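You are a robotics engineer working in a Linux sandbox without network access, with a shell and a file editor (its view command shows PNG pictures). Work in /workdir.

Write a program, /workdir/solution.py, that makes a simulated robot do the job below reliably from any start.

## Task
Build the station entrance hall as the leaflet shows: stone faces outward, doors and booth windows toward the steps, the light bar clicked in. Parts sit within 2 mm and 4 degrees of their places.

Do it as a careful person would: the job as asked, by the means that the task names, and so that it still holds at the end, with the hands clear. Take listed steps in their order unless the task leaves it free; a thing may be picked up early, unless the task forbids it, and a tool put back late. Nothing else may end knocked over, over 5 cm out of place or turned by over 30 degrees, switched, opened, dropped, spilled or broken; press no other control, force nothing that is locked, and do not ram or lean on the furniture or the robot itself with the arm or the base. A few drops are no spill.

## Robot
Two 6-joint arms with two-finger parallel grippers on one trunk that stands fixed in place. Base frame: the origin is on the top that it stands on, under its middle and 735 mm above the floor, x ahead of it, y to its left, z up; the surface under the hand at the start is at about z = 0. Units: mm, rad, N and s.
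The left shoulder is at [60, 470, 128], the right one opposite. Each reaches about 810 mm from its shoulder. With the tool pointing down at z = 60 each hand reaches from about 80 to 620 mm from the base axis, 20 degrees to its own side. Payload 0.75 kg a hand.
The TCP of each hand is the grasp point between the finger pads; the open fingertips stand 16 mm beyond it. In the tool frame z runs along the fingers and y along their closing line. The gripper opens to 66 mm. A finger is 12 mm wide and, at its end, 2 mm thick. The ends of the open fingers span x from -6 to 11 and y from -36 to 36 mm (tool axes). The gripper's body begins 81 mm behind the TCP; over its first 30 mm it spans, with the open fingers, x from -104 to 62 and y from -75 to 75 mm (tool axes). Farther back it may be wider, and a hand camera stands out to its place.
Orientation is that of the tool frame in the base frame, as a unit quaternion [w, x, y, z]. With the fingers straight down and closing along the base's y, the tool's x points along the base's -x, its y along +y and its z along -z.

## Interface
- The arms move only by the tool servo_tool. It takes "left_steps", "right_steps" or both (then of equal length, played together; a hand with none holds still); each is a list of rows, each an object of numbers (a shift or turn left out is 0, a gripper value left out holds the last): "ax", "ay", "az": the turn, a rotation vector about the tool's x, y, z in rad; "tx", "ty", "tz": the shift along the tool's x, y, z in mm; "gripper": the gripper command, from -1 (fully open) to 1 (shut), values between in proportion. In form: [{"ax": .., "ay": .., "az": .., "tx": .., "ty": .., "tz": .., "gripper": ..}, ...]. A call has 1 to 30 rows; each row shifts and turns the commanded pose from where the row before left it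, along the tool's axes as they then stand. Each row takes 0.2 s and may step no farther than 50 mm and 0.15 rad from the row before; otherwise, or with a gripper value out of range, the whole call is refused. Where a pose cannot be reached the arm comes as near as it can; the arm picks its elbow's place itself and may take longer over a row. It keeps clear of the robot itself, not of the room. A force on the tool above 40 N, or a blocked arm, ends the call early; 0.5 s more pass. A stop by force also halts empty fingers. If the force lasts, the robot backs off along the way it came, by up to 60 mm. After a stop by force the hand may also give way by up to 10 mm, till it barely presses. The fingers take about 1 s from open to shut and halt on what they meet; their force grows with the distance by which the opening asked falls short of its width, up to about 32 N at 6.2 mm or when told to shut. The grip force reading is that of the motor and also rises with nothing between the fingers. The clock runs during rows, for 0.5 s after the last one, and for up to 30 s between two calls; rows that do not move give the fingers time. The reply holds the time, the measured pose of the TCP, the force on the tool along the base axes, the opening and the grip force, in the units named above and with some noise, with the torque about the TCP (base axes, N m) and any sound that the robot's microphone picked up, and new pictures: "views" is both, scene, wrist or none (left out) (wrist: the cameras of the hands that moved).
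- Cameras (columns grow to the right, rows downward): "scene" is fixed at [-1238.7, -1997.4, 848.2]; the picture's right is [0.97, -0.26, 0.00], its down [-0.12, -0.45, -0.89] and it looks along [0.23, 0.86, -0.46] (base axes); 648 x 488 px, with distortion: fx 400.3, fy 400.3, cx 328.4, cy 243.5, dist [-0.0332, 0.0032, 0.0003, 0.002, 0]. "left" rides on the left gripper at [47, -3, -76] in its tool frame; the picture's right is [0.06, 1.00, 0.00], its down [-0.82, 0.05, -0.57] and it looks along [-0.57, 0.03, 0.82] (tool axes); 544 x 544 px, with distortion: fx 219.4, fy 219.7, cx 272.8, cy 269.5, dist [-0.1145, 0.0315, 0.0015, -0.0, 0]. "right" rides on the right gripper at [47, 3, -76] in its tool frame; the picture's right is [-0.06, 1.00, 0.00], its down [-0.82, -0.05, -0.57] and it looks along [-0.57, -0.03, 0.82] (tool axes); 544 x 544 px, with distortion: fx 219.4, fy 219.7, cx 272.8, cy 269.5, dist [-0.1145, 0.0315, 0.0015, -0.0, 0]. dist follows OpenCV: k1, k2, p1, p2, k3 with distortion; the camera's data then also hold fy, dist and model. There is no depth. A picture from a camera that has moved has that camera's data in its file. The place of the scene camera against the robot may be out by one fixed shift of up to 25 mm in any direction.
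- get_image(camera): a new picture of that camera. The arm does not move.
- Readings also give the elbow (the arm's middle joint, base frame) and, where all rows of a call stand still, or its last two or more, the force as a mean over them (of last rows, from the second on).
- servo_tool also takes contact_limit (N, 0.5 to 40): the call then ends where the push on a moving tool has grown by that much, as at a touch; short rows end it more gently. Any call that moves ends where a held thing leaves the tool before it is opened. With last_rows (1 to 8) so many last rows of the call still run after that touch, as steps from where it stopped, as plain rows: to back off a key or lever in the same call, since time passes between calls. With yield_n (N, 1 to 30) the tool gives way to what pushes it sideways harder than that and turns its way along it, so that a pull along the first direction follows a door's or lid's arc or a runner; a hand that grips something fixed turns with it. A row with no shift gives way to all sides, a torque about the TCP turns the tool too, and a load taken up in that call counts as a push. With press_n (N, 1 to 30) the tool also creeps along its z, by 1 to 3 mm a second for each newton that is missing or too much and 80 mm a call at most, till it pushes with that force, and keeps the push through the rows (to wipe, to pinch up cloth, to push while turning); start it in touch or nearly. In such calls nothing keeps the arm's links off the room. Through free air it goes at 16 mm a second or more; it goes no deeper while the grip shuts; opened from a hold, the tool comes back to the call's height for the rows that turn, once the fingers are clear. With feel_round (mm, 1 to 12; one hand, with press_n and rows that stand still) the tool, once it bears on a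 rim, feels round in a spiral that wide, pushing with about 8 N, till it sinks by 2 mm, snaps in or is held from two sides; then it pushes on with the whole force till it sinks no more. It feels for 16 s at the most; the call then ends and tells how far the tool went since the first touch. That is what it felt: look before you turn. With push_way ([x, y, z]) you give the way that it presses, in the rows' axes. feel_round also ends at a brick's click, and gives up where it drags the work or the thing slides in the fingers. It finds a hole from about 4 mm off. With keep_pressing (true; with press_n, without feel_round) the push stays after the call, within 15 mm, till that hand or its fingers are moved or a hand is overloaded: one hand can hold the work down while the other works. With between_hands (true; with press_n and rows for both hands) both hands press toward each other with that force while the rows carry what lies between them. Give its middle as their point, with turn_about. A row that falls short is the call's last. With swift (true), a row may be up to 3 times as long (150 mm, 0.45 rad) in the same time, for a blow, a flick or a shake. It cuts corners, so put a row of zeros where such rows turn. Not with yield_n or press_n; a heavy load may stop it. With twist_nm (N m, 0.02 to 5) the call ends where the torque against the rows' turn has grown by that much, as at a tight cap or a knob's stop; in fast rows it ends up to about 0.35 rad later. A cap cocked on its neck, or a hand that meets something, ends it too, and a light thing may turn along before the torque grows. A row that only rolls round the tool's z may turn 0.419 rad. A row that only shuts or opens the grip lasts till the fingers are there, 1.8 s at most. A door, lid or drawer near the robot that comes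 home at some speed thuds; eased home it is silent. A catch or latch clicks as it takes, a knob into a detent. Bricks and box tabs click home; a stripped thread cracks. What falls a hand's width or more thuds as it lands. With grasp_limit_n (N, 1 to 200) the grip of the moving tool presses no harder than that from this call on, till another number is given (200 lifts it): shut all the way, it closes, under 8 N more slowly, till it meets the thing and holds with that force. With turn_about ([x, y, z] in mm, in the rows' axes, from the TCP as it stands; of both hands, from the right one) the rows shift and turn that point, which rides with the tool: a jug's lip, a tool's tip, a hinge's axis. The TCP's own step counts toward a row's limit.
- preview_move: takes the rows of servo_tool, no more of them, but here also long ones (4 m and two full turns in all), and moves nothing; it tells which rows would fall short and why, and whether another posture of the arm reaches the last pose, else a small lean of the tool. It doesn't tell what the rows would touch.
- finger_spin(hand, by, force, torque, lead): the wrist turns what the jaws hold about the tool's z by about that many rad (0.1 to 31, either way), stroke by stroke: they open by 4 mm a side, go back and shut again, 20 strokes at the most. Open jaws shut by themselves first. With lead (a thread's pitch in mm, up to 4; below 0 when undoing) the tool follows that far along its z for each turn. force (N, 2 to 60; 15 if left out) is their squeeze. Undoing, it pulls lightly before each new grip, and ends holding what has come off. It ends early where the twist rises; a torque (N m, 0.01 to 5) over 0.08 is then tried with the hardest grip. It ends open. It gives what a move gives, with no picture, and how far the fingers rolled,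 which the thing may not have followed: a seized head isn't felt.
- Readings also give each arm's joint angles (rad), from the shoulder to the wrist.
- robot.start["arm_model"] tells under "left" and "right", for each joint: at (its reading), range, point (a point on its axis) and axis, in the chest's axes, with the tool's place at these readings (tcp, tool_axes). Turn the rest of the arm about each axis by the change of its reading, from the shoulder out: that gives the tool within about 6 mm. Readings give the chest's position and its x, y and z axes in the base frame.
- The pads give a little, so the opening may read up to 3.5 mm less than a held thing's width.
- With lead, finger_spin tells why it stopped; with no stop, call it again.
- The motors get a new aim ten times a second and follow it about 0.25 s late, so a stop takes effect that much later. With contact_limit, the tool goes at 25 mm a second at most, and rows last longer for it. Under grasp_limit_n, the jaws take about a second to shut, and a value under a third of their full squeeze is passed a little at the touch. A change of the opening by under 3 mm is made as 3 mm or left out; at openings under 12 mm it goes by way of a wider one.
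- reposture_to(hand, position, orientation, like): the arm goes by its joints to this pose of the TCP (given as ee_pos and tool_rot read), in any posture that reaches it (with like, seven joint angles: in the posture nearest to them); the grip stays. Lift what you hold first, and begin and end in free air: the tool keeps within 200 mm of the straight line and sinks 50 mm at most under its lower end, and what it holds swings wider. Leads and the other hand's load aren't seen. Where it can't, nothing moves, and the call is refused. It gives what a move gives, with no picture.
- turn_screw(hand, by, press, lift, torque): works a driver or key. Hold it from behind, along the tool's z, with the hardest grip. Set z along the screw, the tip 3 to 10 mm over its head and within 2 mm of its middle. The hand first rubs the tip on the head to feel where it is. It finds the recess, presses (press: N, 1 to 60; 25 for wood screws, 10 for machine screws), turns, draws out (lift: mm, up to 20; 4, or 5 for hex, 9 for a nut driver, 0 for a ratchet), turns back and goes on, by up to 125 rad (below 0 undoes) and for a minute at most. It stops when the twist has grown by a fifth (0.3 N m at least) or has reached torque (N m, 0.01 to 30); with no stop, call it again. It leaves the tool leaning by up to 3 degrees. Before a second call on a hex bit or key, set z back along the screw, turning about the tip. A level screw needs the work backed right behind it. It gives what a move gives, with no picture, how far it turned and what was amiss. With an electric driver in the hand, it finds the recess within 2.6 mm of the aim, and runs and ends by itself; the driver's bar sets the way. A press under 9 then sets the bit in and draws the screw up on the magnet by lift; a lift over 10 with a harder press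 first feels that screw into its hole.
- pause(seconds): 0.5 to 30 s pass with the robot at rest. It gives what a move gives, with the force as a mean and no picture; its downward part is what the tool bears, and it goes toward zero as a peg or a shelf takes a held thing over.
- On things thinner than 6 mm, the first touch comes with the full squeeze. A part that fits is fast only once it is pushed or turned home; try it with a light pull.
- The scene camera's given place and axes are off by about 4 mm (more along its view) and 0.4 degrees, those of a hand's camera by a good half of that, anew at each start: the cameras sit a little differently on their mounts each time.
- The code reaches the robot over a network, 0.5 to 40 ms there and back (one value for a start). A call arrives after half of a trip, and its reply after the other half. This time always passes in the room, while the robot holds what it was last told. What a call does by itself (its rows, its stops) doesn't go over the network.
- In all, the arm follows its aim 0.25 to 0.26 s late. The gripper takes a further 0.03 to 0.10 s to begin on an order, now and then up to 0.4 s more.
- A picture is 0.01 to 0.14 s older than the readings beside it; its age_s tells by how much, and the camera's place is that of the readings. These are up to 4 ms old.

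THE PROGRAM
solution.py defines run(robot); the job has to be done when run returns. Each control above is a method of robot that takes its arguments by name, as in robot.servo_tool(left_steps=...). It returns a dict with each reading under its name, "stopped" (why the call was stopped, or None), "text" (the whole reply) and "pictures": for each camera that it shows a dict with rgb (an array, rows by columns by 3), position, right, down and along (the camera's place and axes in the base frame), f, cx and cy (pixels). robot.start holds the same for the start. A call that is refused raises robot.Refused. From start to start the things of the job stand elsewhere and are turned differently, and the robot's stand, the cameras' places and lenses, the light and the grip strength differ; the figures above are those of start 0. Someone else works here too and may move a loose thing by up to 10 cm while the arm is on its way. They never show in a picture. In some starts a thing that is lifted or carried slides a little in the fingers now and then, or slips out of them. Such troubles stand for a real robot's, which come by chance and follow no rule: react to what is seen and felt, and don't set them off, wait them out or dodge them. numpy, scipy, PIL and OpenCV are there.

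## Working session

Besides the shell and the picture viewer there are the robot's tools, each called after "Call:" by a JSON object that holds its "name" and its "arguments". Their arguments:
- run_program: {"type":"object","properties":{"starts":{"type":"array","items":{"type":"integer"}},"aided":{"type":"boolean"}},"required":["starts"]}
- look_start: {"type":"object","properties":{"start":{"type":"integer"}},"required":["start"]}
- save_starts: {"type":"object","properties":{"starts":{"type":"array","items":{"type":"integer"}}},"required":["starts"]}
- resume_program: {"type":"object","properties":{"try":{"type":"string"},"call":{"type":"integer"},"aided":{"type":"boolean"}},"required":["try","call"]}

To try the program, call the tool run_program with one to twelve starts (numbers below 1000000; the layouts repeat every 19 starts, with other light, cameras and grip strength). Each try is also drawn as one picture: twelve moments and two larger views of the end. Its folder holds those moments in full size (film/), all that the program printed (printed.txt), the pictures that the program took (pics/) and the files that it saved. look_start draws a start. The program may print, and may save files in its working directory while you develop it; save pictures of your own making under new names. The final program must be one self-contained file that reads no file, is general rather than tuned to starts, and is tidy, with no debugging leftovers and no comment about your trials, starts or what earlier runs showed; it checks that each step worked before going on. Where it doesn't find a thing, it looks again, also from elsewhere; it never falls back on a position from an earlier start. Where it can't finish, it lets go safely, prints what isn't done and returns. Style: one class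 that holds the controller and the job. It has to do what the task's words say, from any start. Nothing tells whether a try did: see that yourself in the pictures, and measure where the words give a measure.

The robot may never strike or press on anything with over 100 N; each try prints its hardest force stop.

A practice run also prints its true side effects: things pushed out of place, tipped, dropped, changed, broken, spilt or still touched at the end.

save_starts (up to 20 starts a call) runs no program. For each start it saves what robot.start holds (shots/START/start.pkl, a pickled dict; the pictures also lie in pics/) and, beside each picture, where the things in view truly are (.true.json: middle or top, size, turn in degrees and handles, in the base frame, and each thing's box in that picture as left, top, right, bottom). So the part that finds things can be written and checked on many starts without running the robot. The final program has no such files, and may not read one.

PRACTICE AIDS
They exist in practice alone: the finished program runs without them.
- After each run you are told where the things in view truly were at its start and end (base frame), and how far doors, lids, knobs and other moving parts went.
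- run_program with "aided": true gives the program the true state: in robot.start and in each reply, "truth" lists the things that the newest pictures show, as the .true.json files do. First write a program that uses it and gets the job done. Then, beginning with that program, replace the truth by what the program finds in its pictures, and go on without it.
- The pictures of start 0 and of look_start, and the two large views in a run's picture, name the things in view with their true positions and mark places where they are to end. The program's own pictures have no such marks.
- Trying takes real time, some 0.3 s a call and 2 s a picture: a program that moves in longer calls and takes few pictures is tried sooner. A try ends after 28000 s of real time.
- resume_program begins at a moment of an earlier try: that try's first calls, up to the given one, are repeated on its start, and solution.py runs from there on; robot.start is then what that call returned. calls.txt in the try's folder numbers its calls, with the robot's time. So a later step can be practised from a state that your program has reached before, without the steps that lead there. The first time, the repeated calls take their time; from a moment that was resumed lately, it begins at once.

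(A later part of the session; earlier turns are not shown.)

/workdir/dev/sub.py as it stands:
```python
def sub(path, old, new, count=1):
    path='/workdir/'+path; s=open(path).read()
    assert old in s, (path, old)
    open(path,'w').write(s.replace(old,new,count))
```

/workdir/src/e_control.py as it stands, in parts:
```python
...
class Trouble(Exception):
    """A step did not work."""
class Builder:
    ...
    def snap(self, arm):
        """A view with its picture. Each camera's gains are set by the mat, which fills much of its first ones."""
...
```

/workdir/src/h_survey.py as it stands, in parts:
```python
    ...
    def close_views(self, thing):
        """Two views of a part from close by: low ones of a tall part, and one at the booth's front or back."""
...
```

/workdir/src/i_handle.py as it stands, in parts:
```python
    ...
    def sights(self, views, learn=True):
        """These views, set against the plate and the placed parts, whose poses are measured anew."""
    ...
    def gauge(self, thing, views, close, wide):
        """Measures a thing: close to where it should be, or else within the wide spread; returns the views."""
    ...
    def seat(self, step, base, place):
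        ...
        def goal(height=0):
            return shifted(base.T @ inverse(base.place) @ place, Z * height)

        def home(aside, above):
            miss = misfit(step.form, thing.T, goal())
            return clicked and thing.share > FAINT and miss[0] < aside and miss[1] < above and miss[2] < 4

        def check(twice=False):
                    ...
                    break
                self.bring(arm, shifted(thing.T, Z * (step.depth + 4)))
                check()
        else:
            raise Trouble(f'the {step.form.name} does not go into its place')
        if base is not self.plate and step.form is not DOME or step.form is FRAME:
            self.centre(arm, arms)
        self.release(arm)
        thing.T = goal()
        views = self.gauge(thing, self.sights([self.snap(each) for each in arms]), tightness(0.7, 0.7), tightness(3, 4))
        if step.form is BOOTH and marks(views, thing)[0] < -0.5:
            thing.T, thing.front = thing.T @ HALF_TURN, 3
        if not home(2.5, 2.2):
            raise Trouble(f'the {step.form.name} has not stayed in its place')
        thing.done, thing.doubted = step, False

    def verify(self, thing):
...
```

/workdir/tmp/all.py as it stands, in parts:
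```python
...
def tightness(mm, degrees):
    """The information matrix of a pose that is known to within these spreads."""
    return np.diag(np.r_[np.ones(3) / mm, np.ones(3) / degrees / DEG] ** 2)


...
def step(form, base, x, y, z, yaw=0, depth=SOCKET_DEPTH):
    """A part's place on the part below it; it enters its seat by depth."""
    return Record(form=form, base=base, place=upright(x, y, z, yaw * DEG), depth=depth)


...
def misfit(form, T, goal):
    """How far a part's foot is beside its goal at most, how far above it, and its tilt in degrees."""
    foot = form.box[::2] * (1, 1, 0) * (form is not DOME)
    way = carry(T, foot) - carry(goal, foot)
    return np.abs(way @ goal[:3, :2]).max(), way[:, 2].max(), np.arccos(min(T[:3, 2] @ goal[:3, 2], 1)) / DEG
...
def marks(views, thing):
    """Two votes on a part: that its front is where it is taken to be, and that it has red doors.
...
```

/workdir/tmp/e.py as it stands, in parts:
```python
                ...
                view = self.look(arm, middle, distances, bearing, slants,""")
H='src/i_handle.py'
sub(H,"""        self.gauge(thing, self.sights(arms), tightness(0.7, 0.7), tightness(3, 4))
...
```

```bash
cd /workdir && for s in 112 120 121 122 123 124 125 126 127 128; do echo == $s $(grep END runs/048_start$s/log.txt); grep -E "Setback|Not done|STOP/NOTE|REFUSED|Error|BAD" runs/048_start$s/log.txt | cut -c1-170 | head -20; done
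```

```text
== 112 #1524 1880s c499 END wall 2652 rss 326 MB
Setback: no grip was found for the bench.
   #357 STOP/NOTE None | right hand out of reach, approached as far as the arm can: row 1 (row 1: the arm would meet the robot's body; short by 5.0 mm and 0.0 rad)
Setback: the arm fell short.
   #471 STOP/NOTE None | right hand out of reach, approached as far as the arm can: row 1 (row 1: the arm would meet the robot's body; short by 7.0 mm and 0.017 rad)
Setback: the arm fell short.
Setback: no grip was found for the bench.
   #1257 STOP/NOTE None | heard: snap
== 120 #1023 1577s c371 END wall 2253 rss 400 MB
   #758 STOP/NOTE None | heard: snap
== 121 #1068 1652s c376 END wall 2297 rss 325 MB
Setback: the turret is no longer where it was.
Setback: no grip was found for the turret.
   #784 STOP/NOTE None | heard: snap
== 122 #1069 1622s c342 END wall 2207 rss 399 MB
Setback: the light bar is no longer where it was.
   #823 STOP/NOTE None | heard: snap
== 123 #1018 1512s c354 END wall 2180 rss 303 MB
   #774 STOP/NOTE None | heard: snap
== 124 #1007 1531s c354 END wall 2187 rss 301 MB
    bench         merit 0.65 share 0.00 at (149.6 -39.1 8.7) yaw 1.5 tilt 0.0 truth [ 115. -336.    9.] -47 0 BAD
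   #787 STOP/NOTE None | heard: snap
== 125 #1032 1601s c414 END wall 2377 rss 299 MB
   #844 STOP/NOTE None | heard: snap
== 126 #1126 1820s c554 END wall 2594 rss 427 MB
    bench         merit 0.73 share 0.00 at (418.2 -356.3 18.6) yaw 9.5 tilt 0.0 truth [283. 176.  18.] 7 0 BAD
   #814 STOP/NOTE None | heard: snap
Setback: the light bar has not stayed in its place.
Setback: the light bar does not sit well in the fingers.
   #1022 STOP/NOTE stopped in row 4 (right hand): the force on the tool passed its limit at 53 N (the readings are from after the stop); the commanded pose is now the mea
   #1023 STOP/NOTE stopped in row 4 (right hand): the force on the tool passed its limit at 49 N (the readings are from after the stop); the commanded pose is now the mea
#1032 1510s c396 inspect light bar merit 0.70 share 0.69 front 0.0 at (231.9 -255.6 39.3) yaw -92.5 tilt 161.9 truth [ 202. -260.   27.] -88 11 BAD
Setback: the fingers did not get hold of the light bar.
#1054 1570s c426 inspect light bar merit 0.63 share 0.54 front 0.0 at (235.1 -257.5 35.2) yaw 89.9 tilt 122.6 truth [ 202. -260.   27.] -88 11 BAD
Setback: no grip was found for the light bar.
#1069 1602s c438 inspect light bar merit 0.49 share 0.52 front 0.0 at (236.6 -253.2 32.1) yaw 87.4 tilt 121.7 truth [ 202. -260.   27.] -88 11 BAD
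Setback: no grip was found for the light bar.
#1078 1624s c445 inspect light bar merit 0.57 share 0.49 front 0.0 at (236.5 -268.2 33.2) yaw -83.4 tilt 101.8 truth [ 202. -260.   27.] -88 11 BAD
Setback: no grip was found for the light bar.
#1087 1650s c452 inspect light bar merit 0.60 share 0.77 front 0.0 at (235.9 -279.8 26.7) yaw -88.2 tilt 168.0 truth [ 202. -260.   27.] -88 11 BAD
Setback: no grip was found for the light bar.
#1096 1688s c472 inspect light bar merit 0.61 share 0.77 front 0.0 at (235.7 -274.4 26.3) yaw 91.8 tilt 167.0 truth [ 202. -260.   27.] -88 11 BAD
Setback: no grip was found for the light bar.
#1105 1728s c494 inspect light bar merit 0.63 share 0.78 front 0.0 at (235.9 -274.5 25.8) yaw 91.8 tilt 167.0 truth [ 202. -260.   27.] -88 11 BAD
Setback: no grip was found for the light bar.
== 127 #1640 1556s c413 END wall 2270 rss 299 MB
   #232 STOP/NOTE None | right hand out of reach, approached as far as the arm can: row 2 (row 2: the arm would meet the robot's body; short by 4.0 mm and 0.0 rad)
Setback: the arm fell short.
   #376 STOP/NOTE None | right hand out of reach, approached as far as the arm can: row 2 (row 2: the arm would meet the robot's body; short by 5.0 mm and 0.0 rad)
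Setback: the arm fell short.
   #520 STOP/NOTE None | right hand out of reach, approached as far as the arm can: row 2 (row 2: the arm would meet the robot's body; short by 6.0 mm and 0.017 rad)
Setback: the arm fell short.
   #665 STOP/NOTE None | right hand out of reach, approached as far as the arm can: row 2 (row 2: the arm would meet the robot's body; short by 4.0 mm and 0.0 rad)
Setback: the arm fell short.
   #1466 STOP/NOTE None | heard: snap
== 128 #1068 1659s c366 END wall 2300 rss 414 MB
    bench         merit 0.82 share 0.00 at (101.0 35.1 10.0) yaw -33.1 tilt 0.0 truth [ 385. -430.   18.] -19 0 BAD
   #768 STOP/NOTE None | heard: snap
```

```bash
cd /workdir && awk '/=== step 14/,/Setback: the fingers did not/' runs/048_start126/log.txt | cut -c1-260 | head -120
```

```text
#778 1166s c293 === step 14 light bar
#787 1184s c295 inspect light bar merit 0.93 share 0.91 front 0.0 at (116.7 -173.7 4.6) yaw 91.9 tilt 0.0 truth [ 117. -174.    4.] -88 0
#787 1184s c295 take right light bar point [0 0 5] axis [0. 1. 0.] cost 0.0 tool z [ 0.  0. -1.] x [ 0. -1.  0.]
#791 1191s c295   refine share 0.92 n 151 [-0.6 -0.5 -0.1 | 0.0 0.0 0.1]
#794 1193s c295   refine share 0.91 n 169 [0.2 0.6 0.1 | 0.0 0.0 -0.0]
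#797 1197s c295   taken opening 12.0 [1.3 0.0 -2.4 | -0.0 -0.2 0.0]
#802 1209s c296   watch from [-167.  157.   69.] 2
#804 1209s c299   gauge n 307(255+51) *0.86/1.1(0.9) 0.87/1.0(1.0) 0.88/1.1(1.2) change [0.0 -0.9 -0.4 | 0.0 0.2 -0.0] cams 0.5/0.71 0.5/0.80 low 0.56/36/column
           at (372.2 -201.7 153.7) yaw 90.2 tilt 0.9 goal [1.1 -1.8 27.1 | -0.2 0.8 0.2]
#805 1212s c299   bring to 17.0 -> [-0.1 1.5 17.0 | 0.1 0.2 0.3] F [0.2 1.1 1.5]
#806 1213s c299   bring to 14.7 -> [-0.6 1.3 11.3 | -0.5 0.3 0.7] F [1.6 0.2 2.6]
#808 1213s c302   gauge n 311(255+56) *0.86/1.1(0.8) 0.85/1.1(1.1) 0.86/1.1(0.9) change [0.1 -0.2 0.4 | -0.3 0.3 -0.1] cams 0.6/0.71 0.4/0.79 low 0.47/33/column
           at (370.5 -198.9 138.3) yaw 90.7 tilt 0.8 goal [-0.5 1.1 11.6 | -0.7 0.4 0.7]
#809 1217s c302   bring to 9.3 -> [-1.7 2.3 7.3 | 0.1 0.4 0.9] F [3.  2.9 1.2]
#810 1218s c302   bring to 0.1 -> [0.8 2.5 0.8 | 0.1 -0.1 0.8] F [ 0.8 -0.2  9.7]
   #814 STOP/NOTE None | heard: snap
#816 1224s c302   press True (-0.3 0.1 -0.1)F10 (-0.6 0.0 0.0)F12 (-0.5 0.0 -0.2)F16 (-0.5 -0.4 -1.3)F19 (-0.5 -0.3 -1.4)F22 (-1.0 -0.5 -0.9)F1
#818 1224s c304   gauge n 307(256+51) *0.80/1.3(0.4) 0.81/1.3(0.3) 0.81/1.3(0.4) change [0.1 0.0 0.2 | 0.1 0.2 0.0] cams 0.7/0.70 0.8/0.81 low 0.57/33/column
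           at (371.1 -198.3 126.7) yaw 90.7 tilt 0.4 truth [ 370. -198.  126.] -89 0 goal [0.1 1.7 0.0 | 0.1 0.3 0.7]
#819 1228s c304   bring to 0.0 -> [0.9 1.1 -0.0 | 0.1 0.1 0.2] F [2.9 3.5 1.3]
#821 1228s c306   gauge n 307(256+51) *0.81/1.3(0.2) 0.80/1.3(0.2) 0.81/1.3(0.2) change [0.1 0.0 0.1 | 0.1 0.2 0.1] cams 0.4/0.67 0.6/0.79 low 0.56/38/door w
           at (371.4 -198.7 126.7) yaw 90.3 tilt 0.2 goal [0.4 1.3 0.0 | 0.1 0.1 0.3]
#822 1231s c306   bring to 0.0 -> [0.6 0.2 0.1 | 0.0 -0.2 -0.2] F [3.3 2.4 2.5]
#824 1231s c309   gauge n 308(256+51) *0.81/1.0(0.3) 0.83/0.9(0.4) 0.78/1.0(0.5) change [0.1 -0.0 0.2 | 0.1 0.3 0.1] cams 0.5/0.67 0.6/0.79 low 0.53/42/door w
           at (371.4 -199.5 126.8) yaw 89.8 tilt 0.2 goal [0.5 0.5 0.1 | 0.1 -0.2 -0.2]
#829 1236s c311   gauge n 236(164+71) 0.76/0.5(0.6) 0.75/0.5(0.8) *0.81/0.5(1.2) change [-0.1 -0.2 0.5 | 0.0 -4.2 -0.2] cams 1.0/0.71 0.5/0.81 low 0.12/18/bench
           at (371.0 -199.7 127.2) yaw 89.8 tilt 4.2 goal [0.3 0.3 0.6 | 0.1 -4.2 -0.2]
Setback: the light bar has not stayed in its place.
#838 1252s c313 inspect light bar merit 0.90 share 0.87 front 0.0 at (371.1 -199.8 126.5) yaw 89.8 tilt 0.0 truth [ 371. -200.  126.] -90 0
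#838 1252s c313 take right light bar point [0 0 5] axis [-0. -1. -0.] cost 0.0 tool z [ 0.  0. -1.] x [0.03 1.   0.  ]
#842 1257s c313   refine share 0.91 n 212 [-0.0 -0.0 0.4 | 0.0 0.0 -0.0]
#845 1259s c313   refine share 0.91 n 250 [0.1 0.1 0.1 | 0.0 0.0 0.0]
#848 1262s c314   taken opening 12.0 [-0.4 -0.0 -1.9 | 0.0 0.1 -0.0]
#853 1277s c314   watch from [-166.  157.   68.] 2
#855 1277s c316   gauge n 228(174+53) *0.81/1.1(0.3) 0.82/1.2(0.3) 0.67/1.1(15.1) change [-0.1 -0.1 -0.1 | -0.0 0.4 0.1] cams 0.8/0.18 0.5/0.54 low 0.22/584/ceilin
           at (370.2 -199.0 157.9) yaw -89.6 tilt 0.6 truth [ 370. -199.  156.] 90 0 goal [-0.8 1.0 31.2 | -0.1 0.6 0.4]
#856 1280s c316   bring to 16.8 -> [0.6 0.6 17.8 | -0.1 0.2 -0.2] F [ 0.1 -0.1  0.3]
#857 1281s c316   bring to 14.3 -> [-0.7 2.4 13.7 | 0.5 0.6 0.5] F [-0.2 -0.1  0.6]
#859 1281s c319   gauge n 322(265+57) *0.88/0.7(0.5) 0.86/0.7(0.6) 0.68/0.6(25.5) change [-0.1 -0.1 -0.4 | -0.1 0.2 0.0] cams 0.6/0.25 0.5/0.55 low 0.25/593/ceilin
           at (370.1 -197.8 140.1) yaw -89.5 tilt 0.6 goal [-0.8 2.2 13.5 | 0.5 0.3 0.5]
#860 1284s c319   bring to 10.0 -> [1.9 -0.9 9.7 | 0.3 -1.1 -0.0] F [ 4.3  2.7 -0.7]
#861 1285s c319   bring to 8.3 -> [1.7 -0.5 8.9 | 0.3 -1.2 -0.1] F [ 3.2  2.5 -0.2]
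#862 1286s c319   bring to 0.8 -> [2.8 -0.2 0.6 | 0.4 -1.6 0.2] F [ 0.5 -0.9  3.2]
#871 1296s c319   press False (-1.1 -0.1 0.0)F6 (-0.7 -0.1 -0.1)F12 (-0.9 -0.1 -0.2)F13 (-0.8 -0.2 -0.2)F18 (-0.8 -0.1 -0.3)F21 (-0.8 -0.1 -0.4)F23 (-0.8 0.1 -0.5)F26 (-0.8 0.0 -1.5)F28 (-0.7 -0.3 -1.0)F-0
#873 1296s c321   gauge n 303(252+50) *0.80/1.2(1.5) 0.80/1.2(1.6) 0.72/1.2(2.4) change [0.1 0.2 1.3 | -0.1 0.4 0.0] cams 1.0/0.39 0.3/0.64 low 0.13/15/bench
           at (372.7 -199.8 126.6) yaw -89.9 tilt 1.3 goal [1.8 0.2 -0.1 | 0.3 -1.3 0.1]
#874 1300s c321   bring to 14.6 -> [0.0 -0.3 12.9 | 0.3 -1.0 0.1] F [-0.6  0.5 -3.6]
#876 1300s c324   gauge n 313(258+55) *0.79/1.2(0.3) 0.81/1.2(0.4) 0.76/1.3(1.3) change [0.0 -0.2 -0.2 | 0.0 0.2 0.0] cams 1.0/0.31 0.8/0.53 low 0.08/20/bench
           at (370.5 -201.1 139.9) yaw -89.9 tilt 1.3 goal [-0.4 -1.1 13.2 | 0.3 -1.2 0.1]
#877 1303s c324   bring to 15.6 -> [1.4 -0.2 15.4 | -0.6 -1.3 0.6] F [-2.2 -3.7 -2.3]
#879 1303s c326   gauge n 314(258+55) *0.79/0.9(0.5) 0.80/1.0(0.9) 0.55/1.0(21.5) change [0.1 -0.1 0.5 | 0.0 0.4 0.0] cams 1.0/0.26 0.4/0.53 low 0.27/588/ceilin
           at (372.2 -199.8 142.5) yaw -89.4 tilt 1.2 goal [1.3 0.1 15.8 | -0.6 -1.0 0.6]
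#880 1306s c326   bring to 9.0 -> [1.7 1.6 8.2 | 0.2 -0.2 0.3] F [-0.9  0.5 -0.3]
#881 1307s c326   bring to 7.3 -> [1.5 -0.5 7.7 | -0.3 -0.3 0.4] F [ 3.1  2.  -1. ]
#882 1308s c326   bring to -0.2 -> [3.5 1.4 1.1 | -0.1 -0.7 0.2] F [-0.1  1.2  1.9]
#891 1318s c326   press False (-1.0 0.1 -0.9)F4 (-0.6 0.1 -1.0)F9 (-0.5 0.0 -1.1)F14 (-0.6 0.0 -1.1)F15 (-0.6 0.1 -1.2)F19 (-0.4 0.2 -1.3)F27 (-0.5 0.2 -1.4)F27 (-0.4 0.2 -2.8)F28 (-0.3 0.0 -2.3)F-2
#893 1318s c329   gauge n 308(257+50) *0.80/0.9(2.0) 0.79/0.9(1.9) 0.80/0.9(2.0) change [0.1 0.1 1.3 | 0.5 0.3 0.1] cams 0.7/0.29 0.9/0.62 low 0.36/582/ceilin
           at (374.3 -198.2 127.1) yaw -89.8 tilt 0.6 goal [3.3 1.7 0.4 | 0.2 -0.6 0.2]
#894 1322s c329   bring to 15.1 -> [3.4 2.8 15.0 | 0.2 -0.3 0.2] F [-0.3 -0.3 -2.8]
#896 1322s c331   gauge n 313(258+55) *0.79/1.2(0.4) 0.78/1.2(0.7) 0.80/1.2(0.4) change [0.1 -0.2 0.2 | 0.1 0.3 0.1] cams 2.0/0.30 0.7/0.56 low 0.33/601/ceilin
           at (372.8 -197.5 142.0) yaw -89.7 tilt 0.5 goal [1.9 2.5 15.3 | 0.3 -0.3 0.3]
#897 1325s c331   bring to 14.5 -> [2.6 0.7 15.1 | 0.9 -1.0 0.5] F [ 2.9  2.2 -0.6]
#899 1325s c333   gauge n 310(256+53) 0.76/1.1(1.4) 0.76/1.1(2.7) *0.80/1.0(1.1) change [-0.0 -0.2 0.9 | -0.0 0.8 0.1] cams 1.7/0.26 0.6/0.55 low 0.29/602/ceilin
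           at (374.7 -199.3 140.7) yaw -89.7 tilt 1.1 goal [3.8 0.7 14.0 | 1.1 -0.4 0.2]
#901 1334s c334   AGAIN from [ 64. 258.  82.] 2
#903 1334s c339   gauge n 338(258+26+53) *0.79/0.7(0.9) 0.75/0.7(2.1) 0.78/0.7(0.9) 0.61/0.4(26.3) 0.57/0.3(10.2) 0.67/0.6(3.2) 0.53/0.0(16.3) 0.76/0.7(1.7) 0.68/0.4(5.8) 0.74/0.6(1.9) 0.78/0.6(0.9) 0.65/0.5(8.3) 0.71/0.4(8.7) 0.56/0.1(18.8) 0.56/0.4(14.9) cha
           at (374.7 -201.0 141.2) yaw -89.8 tilt 1.2 goal [3.8 -1.0 14.5 | 0.8 -0.9 0.2]
#904 1339s c339   bring to 10.2 -> [-0.0 1.9 10.5 | -0.8 -1.9 0.4] F [0.2 0.7 1.7]
#905 1340s c339   bring to 8.5 -> [-0.0 1.0 8.8 | -1.0 -1.9 0.4] F [0.8 0.2 0.4]
#906 1341s c339   bring to 1.0 -> [1.9 0.6 2.5 | -0.9 -1.9 0.6] F [0.5 0.2 3.2]
#915 1351s c339   press False (-2.4 -0.1 -2.4)F2 (-2.2 -0.1 -2.6)F10 (-1.8 -0.1 -2.6)F13 (-1.8 -0.1 -2.7)F16 (-1.8 0.0 -2.8)F20 (-1.6 0.0 -2.9)F23 (-1.5 0.2 -3.0)F27 (-1.3 0.4 -3.3)F29 (-1.5 0.3 -2.8)F-1
#917 1351s c341   gauge n 274(255+19) *0.80/1.5(2.3) 0.79/1.5(3.2) 0.82/1.5(2.5) change [-0.0 0.0 0.4 | 1.5 -0.0 0.1] cams 1.1/0.38 0.7/0.66 low 0.07/15/bench
           at (371.4 -198.4 126.0) yaw -89.5 tilt 1.8 goal [0.6 1.6 -0.6 | 0.4 -1.7 0.5]
#918 1354s c341   bring to 14.1 -> [-0.3 1.6 13.5 | 0.3 -1.5 0.4] F [-0.4  0.3 -3.4]
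#920 1354s c343   gauge n 198(171+27) *0.80/1.5(0.5) 0.78/1.5(1.4) 0.79/1.5(0.7) change [0.1 -0.0 -0.2 | -0.2 0.2 -0.0] cams 0.6/0.29 1.1/0.54 low 0.00/20/bench
           at (370.8 -198.3 141.7) yaw -89.7 tilt 1.4 goal [-0.1 1.7 15.1 | 0.2 -1.4 0.3]
#921 1357s c343   bring to 14.6 -> [-1.4 1.4 15.5 | 0.7 -0.8 -0.2] F [ 2.3  2.4 -0.8]
#923 1357s c346   gauge n 198(171+27) *0.81/1.3(0.4) 0.79/1.3(1.4) 0.81/1.4(0.3) change [0.1 0.1 -0.1 | -0.2 0.2 -0.0] cams 0.7/0.27 0.5/0.52 low 0.04/19/bench
           at (369.7 -198.4 141.9) yaw -90.2 tilt 0.8 goal [-1.2 1.6 15.3 | 0.5 -0.7 -0.2]
#924 1361s c346   bring to 9.3 -> [0.4 -0.8 8.7 | 0.4 -1.2 -0.1] F [ 3.7  2.7 -0.2]
#925 1362s c346   bring to 7.6 -> [-0.7 -0.5 7.0 | 0.4 -1.2 -0.1] F [ 4.2  1.8 -0.9]
#926 1363s c346   bring to 0.1 -> [-0.3 0.4 0.8 | 0.6 -1.2 -0.1] F [1.  0.9 2.2]
#935 1373s c346   press False (-0.1 0.0 -0.3)F10 (-0.5 0.0 -0.3)F10 (-0.5 -0.1 -0.4)F14 (-0.8 -0.1 -0.5)F16 (-0.8 -0.1 -0.6)F20 (-0.8 -0.1 -0.6)F27 (-0.8 -0.1 -0.7)F27 (-0.8 -0.2 -1.0)F26 (-0.6 -0.5 -0.5)F1
#937 1373s c348   gauge n 185(167+17) *0.82/1.5(0.7) 0.80/1.5(0.8) 0.82/1.6(1.0) change [-0.0 0.1 0.3 | -0.3 0.3 -0.0] cams 1.3/0.43 0.7/0.64 low 0.44/484/ceilin
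           at (370.4 -200.0 127.3) yaw -90.2 tilt 0.8 goal [-0.6 0.1 0.6 | 0.5 -0.6 -0.2]
#938 1376s c348   bring to 15.3 -> [-0.9 0.6 13.6 | 0.4 -0.3 -0.1] F [-0.7  1.  -2.7]
#940 1376s c351   gauge n 195(167+27) *0.82/1.2(0.4) 0.80/1.2(1.3) 0.77/1.2(2.0) change [0.1 0.0 -0.1 | -0.2 0.2 -0.1] cams 0.5/0.31 0.3/0.53 low 0.25/519/ceilin
           at (369.6 -199.4 140.0) yaw -90.1 tilt 0.7 goal [-1.4 0.7 13.3 | 0.1 -0.7 -0.1]
#941 1380s c351   bring to 15.8 -> [0.9 -0.6 15.6 | -0.9 -3.6 0.1] F [ 4.7  2.6 -0.8]
#943 1380s c353   gauge n 196(169+26) *0.82/1.6(0.2) 0.80/1.5(1.7) 0.82/1.6(0.3) change [0.1 -0.1 -0.1 | 0.1 0.2 -0.1] cams 0.2/0.24 1.0/0.53 low 0.00/21/bench
           at (371.4 -200.7 142.4) yaw -89.9 tilt 3.7 goal [0.7 -0.8 15.7 | -0.5 -3.6 0.1]
#944 1383s c353   bring to 10.3 -> [1.7 -1.2 11.0 | -0.9 -3.8 0.0] F [-0.5  0.4  0.2]
#945 1384s c353   bring to 8.6 -> [1.9 -0.8 9.5 | -1.0 -3.8 0.1] F [-0.1  0.   0.3]
#946 1385s c353   bring to 1.1 -> [1.3 -0.4 3.1 | -0.8 -4.0 -0.0] F [ 0.6 -1.   3.1]
#955 1395s c353   press False (-2.3 0.2 -1.7)F3 (-2.2 0.2 -2.1)F8 (-1.6 0.3 -3.1)F12 (-1.0 0.2 -3.0)F16 (-1.0 0.3 -3.1)F17 (-1.2 0.3 -3.2)F22 (-1.2 0.3 -3.3)F24 (-1.3 0.3 -3.4)F26 (-1.7 -0.6 -2.7)F-2
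#957 1395s c355   gauge n 283(265+17) *0.81/1.2(1.4) 0.78/1.2(2.2) 0.83/1.3(1.8) change [0.2 0.1 0.2 | 0.9 -0.1 0.2] cams 0.9/0.45 0.6/0.63 low 0.00/22/bench
           at (370.7 -200.4 127.6) yaw -89.9 tilt 3.6 goal [-0.1 -0.4 1.0 | 0.1 -3.6 0.1]
#958 1398s c355   bring to 15.7 -> [-1.5 -1.0 16.2 | 0.1 -3.3 0.2] F [-0.2 -0.9 -2.9]
#960 1398s c358   gauge n 290(264+25) *0.79/1.1(0.4) 0.78/1.2(1.3) 0.67/1.2(0.7) change [0.2 0.0 0.1 | 0.0 -0.0 0.2] cams 1.1/0.26 1.1/0.52 low 0.00/21/bench
           at (368.9 -201.8 141.6) yaw -89.9 tilt 3.4 goal [-1.9 -1.8 15.0 | 0.2 -3.4 0.1]
#961 1401s c358   bring to 16.0 -> [0.8 -1.8 17.0 | -1.0 -3.6 -0.4] F [-3.3 -3.6 -2. ]
#963 1401s c360   gauge n 290(264+25) *0.80/1.0(0.4) 0.78/0.9(0.9) 0.81/1.0(0.4) change [0.2 0.0 -0.1 | -0.2 0.1 0.1] cams 0.7/0.29 0.8/0.53 low 0.00/21/bench
           at (371.4 -201.0 144.6) yaw -90.6 tilt 3.8 goal [0.6 -1.1 18.0 | -1.5 -3.5 -0.5]
#965 1410s c361   AGAIN from [-165.  156.   68.] 2
#967 1410s c366   gauge n 346(264+56+25) *0.79/0.7(0.3) 0.79/0.7(0.3) 0.80/0.7(0.4) 0.65/0.2(5.4) 0.62/0.1(17.6) 0.79/0.7(0.2) 0.70/0.3(8.3) 0.72/0.5(3.9) 0.66/0.2(8.3) 0.66/0.1(10.7) 0.69/0.7(1.4) 0.67/0.2(7.3) 0.79/0.7(0.3) 0.52/0.4(16.7) 0.58/0.4(11.5) chan
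           at (372.1 -200.2 145.1) yaw -90.6 tilt 3.6 goal [1.4 -0.3 18.4 | -1.2 -3.4 -0.5]
#968 1416s c366   bring to 9.8 -> [0.3 2.3 9.5 | -0.1 -1.6 -0.0] F [-0.1  0.4 -0.5]
#969 1417s c366   bring to 8.1 -> [0.7 1.0 7.7 | -0.3 -1.6 -0.1] F [ 0.6  0.2 -0.4]
#970 1418s c366   bring to 0.6 -> [2.4 1.7 0.6 | -0.2 -1.7 0.1] F [0.4 1.2 1.5]
#979 1428s c366   press False (-0.7 0.1 -0.3)F5 (-0.7 0.1 -0.4)F10 (-0.6 0.2 -0.5)F14 (-0.6 0.2 -0.6)F17 (-0.6 0.3 -0.6)F22 (-0.6 0.4 -0.7)F26 (-0.9 0.6 -2.6)F23 (-1.0 0.3 -5.1)F22 (-0.1 0.7 -4.9)F3
#981 1428s c368   gauge n 214(165+48) 0.73/1.4(2.4) 0.71/1.8(5.0) *0.81/1.9(5.9) change [0.2 0.0 5.4 | 0.4 -0.0 0.2] cams 1.1/0.41 0.4/0.59 low 0.03/16/bench
           at (372.7 -197.1 126.8) yaw -90.0 tilt 1.9 goal [1.9 2.9 0.1 | 0.5 -1.9 -0.0]
#983 1433s c369   AGAIN from [-231.  222.  103.] 2
#985 1433s c374   gauge n 323(250+25+47) 0.72/1.3(2.9) 0.73/1.9(6.2) *0.80/2.0(5.8) 0.66/0.9(3.9) 0.79/2.0(5.9) 0.65/1.3(13.0) 0.67/1.3(7.1) 0.66/0.9(8.5) 0.66/1.2(11.2) 0.66/0.9(7.8) 0.67/1.2(12.0) 0.66/0.8(3.9) 0.68/1.2(2.3) 0.67/1.2(11.2) 0.69/1.3(4.2) chan
           at (372.9 -197.0 126.8) yaw -90.1 tilt 1.5 goal [2.1 3.0 0.1 | 0.5 -1.4 -0.1]
#986 1439s c374   bring to 14.8 -> [1.9 3.7 13.0 | 0.6 -1.3 -0.1] F [ 0.3  0.4 -3. ]
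#988 1439s c377   gauge n 291(262+29) *0.79/1.4(1.1) 0.79/1.4(1.7) 0.81/1.4(1.0) change [0.1 0.2 -0.9 | -0.2 -0.0 0.1] cams 1.9/0.26 0.8/0.61 low 0.01/22/bench
           at (372.4 -196.5 141.2) yaw -90.2 tilt 2.1 goal [1.6 3.5 14.5 | 0.3 -2.0 -0.2]
#989 1442s c377   bring to 14.8 -> [0.9 2.2 15.4 | 1.5 -1.6 -0.0] F [ 3.1  4.2 -1. ]
#991 1442s c379   gauge n 290(261+28) *0.79/1.5(0.3) 0.78/1.4(1.0) 0.79/1.5(0.3) change [0.2 0.0 -0.1 | 0.0 0.1 0.1] cams 0.9/0.26 0.8/0.63 low 0.03/15/bench
```

```bash
cd /workdir && python - <<'E'
import sys; sys.path.insert(0,'dev')
from sub import sub
sub('src/i_handle.py','''            miss = misfit(step.form, thing.T, goal())
            return clicked and thing.share > FAINT and miss[0] < aside and miss[1] < above and miss[2] < 4
''','''            bounds = np.array([aside, above, 4]) * (2.3 if step.form is BAR else 1)  # its snap vouches for the bar
            return clicked and thing.share > FAINT and (misfit(step.form, thing.T, goal()) < bounds).all()
''')
sub('src/i_handle.py','''        thing.T = goal()
        views = self.gauge(thing, self.sights([self.snap(each) for each in arms]), tightness(0.7, 0.7), tightness(3, 4))
        if step.form is BOOTH and marks(views, thing)[0] < -0.5:
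            thing.T, thing.front = thing.T @ HALF_TURN, 3
        if not home(2.5, 2.2):
            raise Trouble(f'the {step.form.name} has not stayed in its place')
        thing.done, thing.doubted = step, False
''','''        for again in (False, True):
            views = self.close_views(thing) if again else [self.snap(each) for each in arms]
            thing.T = goal()
            views = self.gauge(thing, self.sights(views), tightness(0.7, 0.7), tightness(3, 4))
            if step.form is BOOTH and marks(views, thing)[0] < -0.5:
                thing.T, thing.front = thing.T @ HALF_TURN, 3
            elif home(2.5, 2.2):
                thing.done, thing.doubted = step, False
                return
        raise Trouble(f'the {step.form.name} has not stayed in its place')
''')
E
awk '/set up/{f=1} f' runs/048_start127/log.txt | cut -c1-230 | sed -n 1,75p
```

```text
#59 98s c48 set up; missing []
    roof          merit 0.96 share 0.75 at (430.2 -551.1 31.2) yaw -90.1 tilt 0.0 truth [ 430. -550.   31.] -90 0
    window wall   merit 0.77 share 0.76 at (404.8 -64.5 58.9) yaw -89.9 tilt 0.0 truth [405. -65.  59.] -90 0
    door wall     merit 0.81 share 0.82 at (349.4 -64.5 59.0) yaw -89.9 tilt 0.0 truth [350. -65.  59.] -90 0
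    ceiling frame merit 1.02 share 0.85 at (274.6 -535.9 20.0) yaw -90.0 tilt 0.0 truth [ 275. -535.   20.] -90 0
    side wall     merit 0.80 share 0.78 at (294.0 -114.6 59.5) yaw -89.6 tilt 0.0 truth [ 295. -115.   59.] -90 0
    side wall     merit 0.79 share 0.00 at (294.0 -14.5 59.7) yaw -89.7 tilt 0.0 truth [295. -15.  59.] -90 0
    light bar     merit 0.94 share 0.88 at (459.6 -221.6 13.2) yaw 110.7 tilt 0.0
    booth         merit 0.88 share 0.83 at (159.7 -279.6 17.8) yaw -55.9 tilt 0.0 truth [ 161. -280.   18.] -56 0
    column        merit 0.84 share 0.71 at (234.3 -164.4 62.7) yaw -90.4 tilt 0.0 truth [ 235. -165.   62.] -90 0
    column        merit 0.84 share 0.82 at (234.3 -124.3 62.7) yaw -88.9 tilt 0.0 truth [ 235. -125.   62.] -90 0
    column        merit 0.76 share 0.00 at (234.0 -4.1 62.9) yaw -90.9 tilt 0.0 truth [235.  -5.  62.] -90 0
    column        merit 0.76 share 0.00 at (234.1 -44.4 63.3) yaw -89.5 tilt 0.0 truth [235. -45.  62.] -90 0
    column        merit 0.85 share 0.45 at (234.3 -84.7 62.5) yaw -89.6 tilt 0.0 truth [235. -85.  62.] -90 0
    column        merit 0.70 share 0.00 at (234.0 36.2 62.8) yaw -89.3 tilt 0.0 truth [235.  35.  62.] -90 0
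    turret        merit 0.76 share 0.00 at (313.5 123.9 21.1) yaw -24.1 tilt 0.0 truth [313. 122.  22.] 66 0
    bench         merit 0.61 share 0.79 at (176.2 -330.3 13.8) yaw 50.2 tilt 21.0 truth [ 178. -330.   14.] 50 20
    bench         merit 0.73 share 0.62 at (152.1 -214.7 8.5) yaw 119.6 tilt 0.0 truth [ 153. -215.    9.] 120 0
    dome          merit 0.66 share 0.64 at (475.4 -412.6 23.7) yaw -4.7 tilt 0.0
    right joints [-0.88  0.36 -0.81  2.86  2.04 -4.28] base [3.6 8.9 -0.9 | 0.2 0.3 -3.9] eye [-2.1 -1.4 -0.9 | -0.2 0.2 -0.0] sd [0.4 0.4 1.1 | 0.1 0.1 0.3]
    left joints [ 0.27  0.04  0.17  0.24  1.36 -1.17] base [66.9 9.3 1.9 | 0.1 0.1 -3.9] eye [-0.6 -1.7 -0.8 | 0.1 0.2 0.0] sd [1.9 1.6 1.5 | 0.2 0.2 0.3]
#59 98s c48 === step 99 way
#67 112s c51 inspect light bar merit 0.95 share 0.80 front 0.0 at (459.9 -221.5 13.9) yaw 110.8 tilt 0.0
#67 112s c52 take right light bar point [0 0 5] axis [-0. -1. -0.] cost 0.0 tool z [ 0.  0. -1.] x [-0.29  0.96  0.  ]
#71 118s c52   refine share 0.91 n 157 [-0.3 -0.3 1.0 | 0.0 0.0 -0.1]
#76 122s c53   refine share 0.90 n 174 [0.1 -0.2 0.0 | 0.0 0.0 -0.1]
#78 124s c53   taken opening 11.7 [-0.2 -0.0 -0.8 | 0.0 -0.0 -0.0]
#79 126s c53 set down at [ 130. -142.    0.] up [0. 0. 1.]
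#82 132s c54   gauge n 168(168) *0.82/4.0(0.2) 0.82/4.0(0.3) change [-0.2 -0.0 0.1 | 0.1 -0.0 -0.0] cams 0.0/0.00
           at (112.8 -153.9 27.3) yaw -145.7 tilt 1.5
#89 140s c59 === step 99 way
#89 140s c61 === step 0 bench
#95 155s c63 inspect bench merit 0.55 share 0.55 front 0.0 at (176.4 -329.8 14.4) yaw 49.7 tilt 19.9 truth [ 178. -330.   14.] 50 20
#95 155s c64 take right bench point [ 0  0 10] axis [1. 0. 0.] cost 0.0 tool z [ 0.34 -0.03 -0.94] x [-0.65  0.71 -0.26]
#99 159s c64   no way opening 46.8 
#99 159s c64 take right bench point [ 0  0 10] axis [-1. -0. -0.] cost 0.0 tool z [ 0.34 -0.03 -0.94] x [ 0.65 -0.71  0.26]
#102 159s c64   no way opening 46.8 
#102 159s c64 take right bench point [ 0  0 10] axis [1. 0. 0.] cost 1.6 tool z [ 0.22  0.1  -0.97] x [-0.7   0.71 -0.09]
#105 159s c64   no way opening 46.8 
#105 159s c64 take right bench point [ 0  0 10] axis [-1. -0. -0.] cost 1.6 tool z [ 0.22  0.1  -0.97] x [ 0.7  -0.71  0.09]
#108 159s c65   no way opening 46.8 
#108 159s c65 take right bench point [ 0  0 10] axis [-1. -0. -0.] cost 1.9 tool z [ 0.1   0.22 -0.97] x [ 0.73 -0.68 -0.08]
#111 159s c65   no way opening 46.8 
#111 159s c65 take right bench point [ 0  0 10] axis [1. 0. 0.] cost 1.5 tool z [ 0.34 -0.03 -0.94] x [-0.65  0.71 -0.26]
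#114 159s c65   no way opening 46.8 
#114 159s c65 take right bench point [ 0  0 10] axis [-1. -0. -0.] cost 1.5 tool z [ 0.34 -0.03 -0.94] x [ 0.65 -0.71  0.26]
#117 159s c66   no way opening 46.8 
#117 159s c66 take right bench point [ 0  0 10] axis [1. 0. 0.] cost 1.9 tool z [ 0.1   0.22 -0.97] x [-0.73  0.68  0.08]
#120 159s c66   no way opening 46.8 
#120 159s c66 take right bench point [ 0  0 10] axis [1. 0. 0.] cost 1.6 tool z [ 0.45 -0.15 -0.88] x [-0.58  0.7  -0.42]
#123 159s c66   no way opening 46.8 
#123 159s c66 take right bench point [ 0  0 10] axis [-1. -0. -0.] cost 1.6 tool z [ 0.45 -0.15 -0.88] x [ 0.58 -0.7   0.42]
#126 159s c66   no way opening 46.8 
#126 159s c66 take right bench point [ 0  0 10] axis [1. 0. 0.] cost 3.1 tool z [ 0.22  0.1  -0.97] x [-0.7   0.71 -0.09]
#129 159s c66   no way opening 46.8 
#129 159s c66 take right bench point [ 0  0 10] axis [-1. -0. -0.] cost 3.1 tool z [ 0.22  0.1  -0.97] x [ 0.7  -0.71  0.09]
#132 159s c67   no way opening 46.8 
#132 159s c67 take right bench point [ 0  0 10] axis [1. 0. 0.] cost 3.0 tool z [ 0.34 -0.03 -0.94] x [-0.65  0.71 -0.26]
#135 159s c67   no way opening 46.8 
#135 159s c67 take right bench point [ 0  0 10] axis [1. 0. 0.] cost 3.1 tool z [ 0.45 -0.15 -0.88] x [-0.58  0.7  -0.42]
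#138 159s c67   no way opening 46.8 
#138 159s c67 take right bench point [ 0  0 10] axis [-1. -0. -0.] cost 3.0 tool z [ 0.34 -0.03 -0.94] x [ 0.65 -0.71  0.26]
#141 159s c68   no way opening 46.8 
#141 159s c68 take right bench point [ 0  0 10] axis [-1. -0. -0.] cost 3.1 tool z [ 0.45 -0.15 -0.88] x [ 0.58 -0.7   0.42]
#144 159s c68   no way opening 46.8 
#144 159s c68 take right bench point [ 0  0 10] axis [-1. -0. -0.] cost 3.4 tool z [ 0.1   0.22 -0.97] x [ 0.73 -0.68 -0.08]
#147 159s c68   no way opening 46.8 
#147 159s c68 take right bench point [ 0  0 10] axis [1. 0. 0.] cost 3.4 tool z [ 0.1   0.22 -0.97] x [-0.73  0.68  0.08]
#150 159s c68   no way opening 46.8 
#150 159s c68 take right bench point [ 0  0 10] axis [1. 0. 0.] cost 3.8 tool z [-0.03  0.33 -0.94] x [-0.73  0.63  0.25]
#153 159s c69   no way opening 46.8 
#153 159s c69 take right bench point [ 0  0 10] axis [-1. -0. -0.] cost 3.8 tool z [-0.03  0.33 -0.94] x [ 0.73 -0.63 -0.25]
#156 159s c69   no way opening 46.8 
#156 159s c70 take right bench point [ 0  0 10] axis [1. 0. 0.] cost 0.1 tool z [ 0.22  0.1  -0.97] x [-0.7   0.71 -0.09]
#159 159s c70   no way opening 46.8 
```

```bash
cd /workdir && awk '/=== step 0/{f=1} f' runs/048_start112/log.txt | grep -v "bring to\|gauge n\|   at (\|refine" | cut -c1-230 | sed -n 1,45p
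```

```text
#133 232s c110 === step 0 bench
#140 249s c111 inspect bench merit 0.63 share 0.57 front 0.0 at (110.5 -96.8 10.3) yaw 179.2 tilt 0.0 truth [111. -97.   9.] 179 0
#140 249s c112 take right bench point [ 0  0 10] axis [1. 0. 0.] cost 0.0 tool z [ 0.  0. -1.] x [ 0.01 -1.    0.  ]
#150 264s c112   taken opening 34.8 [-0.3 -0.0 -0.2 | 0.0 -0.1 -0.0]
#155 277s c113   watch from [-159.  168.  152.] 2
#166 286s c115   press False (-0.1 0.0 -0.1)F7 (0.0 0.0 0.1)F3
#170 290s c117   AGAIN from [-113.  260.  186.] 2
#177 295s c120 === step 1 bench
#210 338s c129 inspect bench merit 0.62 share 0.54 front 0.0 at (101.9 -359.0 9.5) yaw 153.9 tilt 0.0 truth [ 103. -359.    9.] -26 0
#210 338s c129 take right bench point [ 0  0 10] axis [1. 0. 0.] cost 1.9 tool z [-0.14 -0.31 -0.94] x [-0.39 -0.85  0.34]
#213 338s c130   no way opening 46.8 
#213 338s c130 take right bench point [ 0  0 10] axis [1. 0. 0.] cost 3.8 tool z [-0.21 -0.45 -0.87] x [-0.36 -0.79  0.5 ]
#216 338s c130   no way opening 46.8 
#216 338s c130 take right bench point [ 0  0 10] axis [1. 0. 0.] cost 3.4 tool z [-0.14 -0.31 -0.94] x [-0.39 -0.85  0.34]
#219 338s c130   no way opening 46.8 
#219 338s c130 take right bench point [ 0  0 10] axis [1. 0. 0.] cost 1.6 tool z [-0.07 -0.16 -0.98] x [-0.41 -0.89  0.17]
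#222 338s c131   no way opening 46.8 
#222 338s c131 take right bench point [ 0  0 10] axis [1. 0. 0.] cost 3.1 tool z [-0.07 -0.16 -0.98] x [-0.41 -0.89  0.17]
#225 338s c131   no way opening 46.8 
#225 338s c132 take right bench point [ 0  0 10] axis [1. 0. 0.] cost 0.4 tool z [-0.14 -0.31 -0.94] x [-0.39 -0.85  0.34]
#228 338s c133   no way opening 46.8 
#228 338s c133 take right bench point [ 0  0 10] axis [1. 0. 0.] cost 0.8 tool z [-0.21 -0.45 -0.87] x [-0.36 -0.79  0.5 ]
#231 338s c133   no way opening 46.8 
#231 338s c133 take right bench point [ 0  0 10] axis [1. 0. 0.] cost 2.3 tool z [-0.21 -0.45 -0.87] x [-0.36 -0.79  0.5 ]
#234 338s c133   no way opening 46.8 
#234 338s c133 take right bench point [ 0  0 10] axis [1. 0. 0.] cost 1.5 tool z [-0.27 -0.58 -0.77] x [-0.32 -0.7   0.64]
#237 338s c133   no way opening 46.8 
#237 338s c133 take right bench point [ 0  0 10] axis [1. 0. 0.] cost 0.1 tool z [-0.07 -0.16 -0.98] x [-0.41 -0.89  0.17]
#240 338s c134   no way opening 46.8 
#240 338s c134 take right bench point [ 0  0 10] axis [1. 0. 0.] cost 3.0 tool z [-0.27 -0.58 -0.77] x [-0.32 -0.7   0.64]
#243 338s c134   no way opening 46.8 
#243 338s c134 take right bench point [ 0  0 10] axis [1. 0. 0.] cost 4.5 tool z [-0.27 -0.58 -0.77] x [-0.32 -0.7   0.64]
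#246 338s c134   no way opening 46.8 
#246 338s c134 take right bench point [ 0  0 10] axis [1. 0. 0.] cost 7.4 tool z [-0.14 -0.31 -0.94] x [-0.39 -0.85  0.34]
#250 346s c135   no way opening 65.8 
#250 346s c135 take right bench point [ 0  0 10] axis [1. 0. 0.] cost 7.4 tool z [-0.14 -0.31 -0.94] x [-0.39 -0.85  0.34]
#253 346s c135   no way opening 65.8 
#253 346s c135 take right bench point [ 0  0 10] axis [1. 0. 0.] cost 7.1 tool z [-0.07 -0.16 -0.98] x [-0.41 -0.89  0.17]
#256 346s c135   no way opening 65.8 
#256 346s c136 take right bench point [ 0  0 10] axis [1. 0. 0.] cost 7.8 tool z [-0.21 -0.45 -0.87] x [-0.36 -0.79  0.5 ]
#259 346s c136   no way opening 65.8 
#259 346s c136 take right bench point [ 0  0 10] axis [1. 0. 0.] cost 7.8 tool z [-0.21 -0.45 -0.87] x [-0.36 -0.79  0.5 ]
#262 346s c136   no way opening 65.8 
#262 346s c136 take right bench point [ 0  0 10] axis [1. 0. 0.] cost 8.9 tool z [-0.14 -0.31 -0.94] x [-0.39 -0.85  0.34]
#265 346s c137   no way opening 65.8 
```

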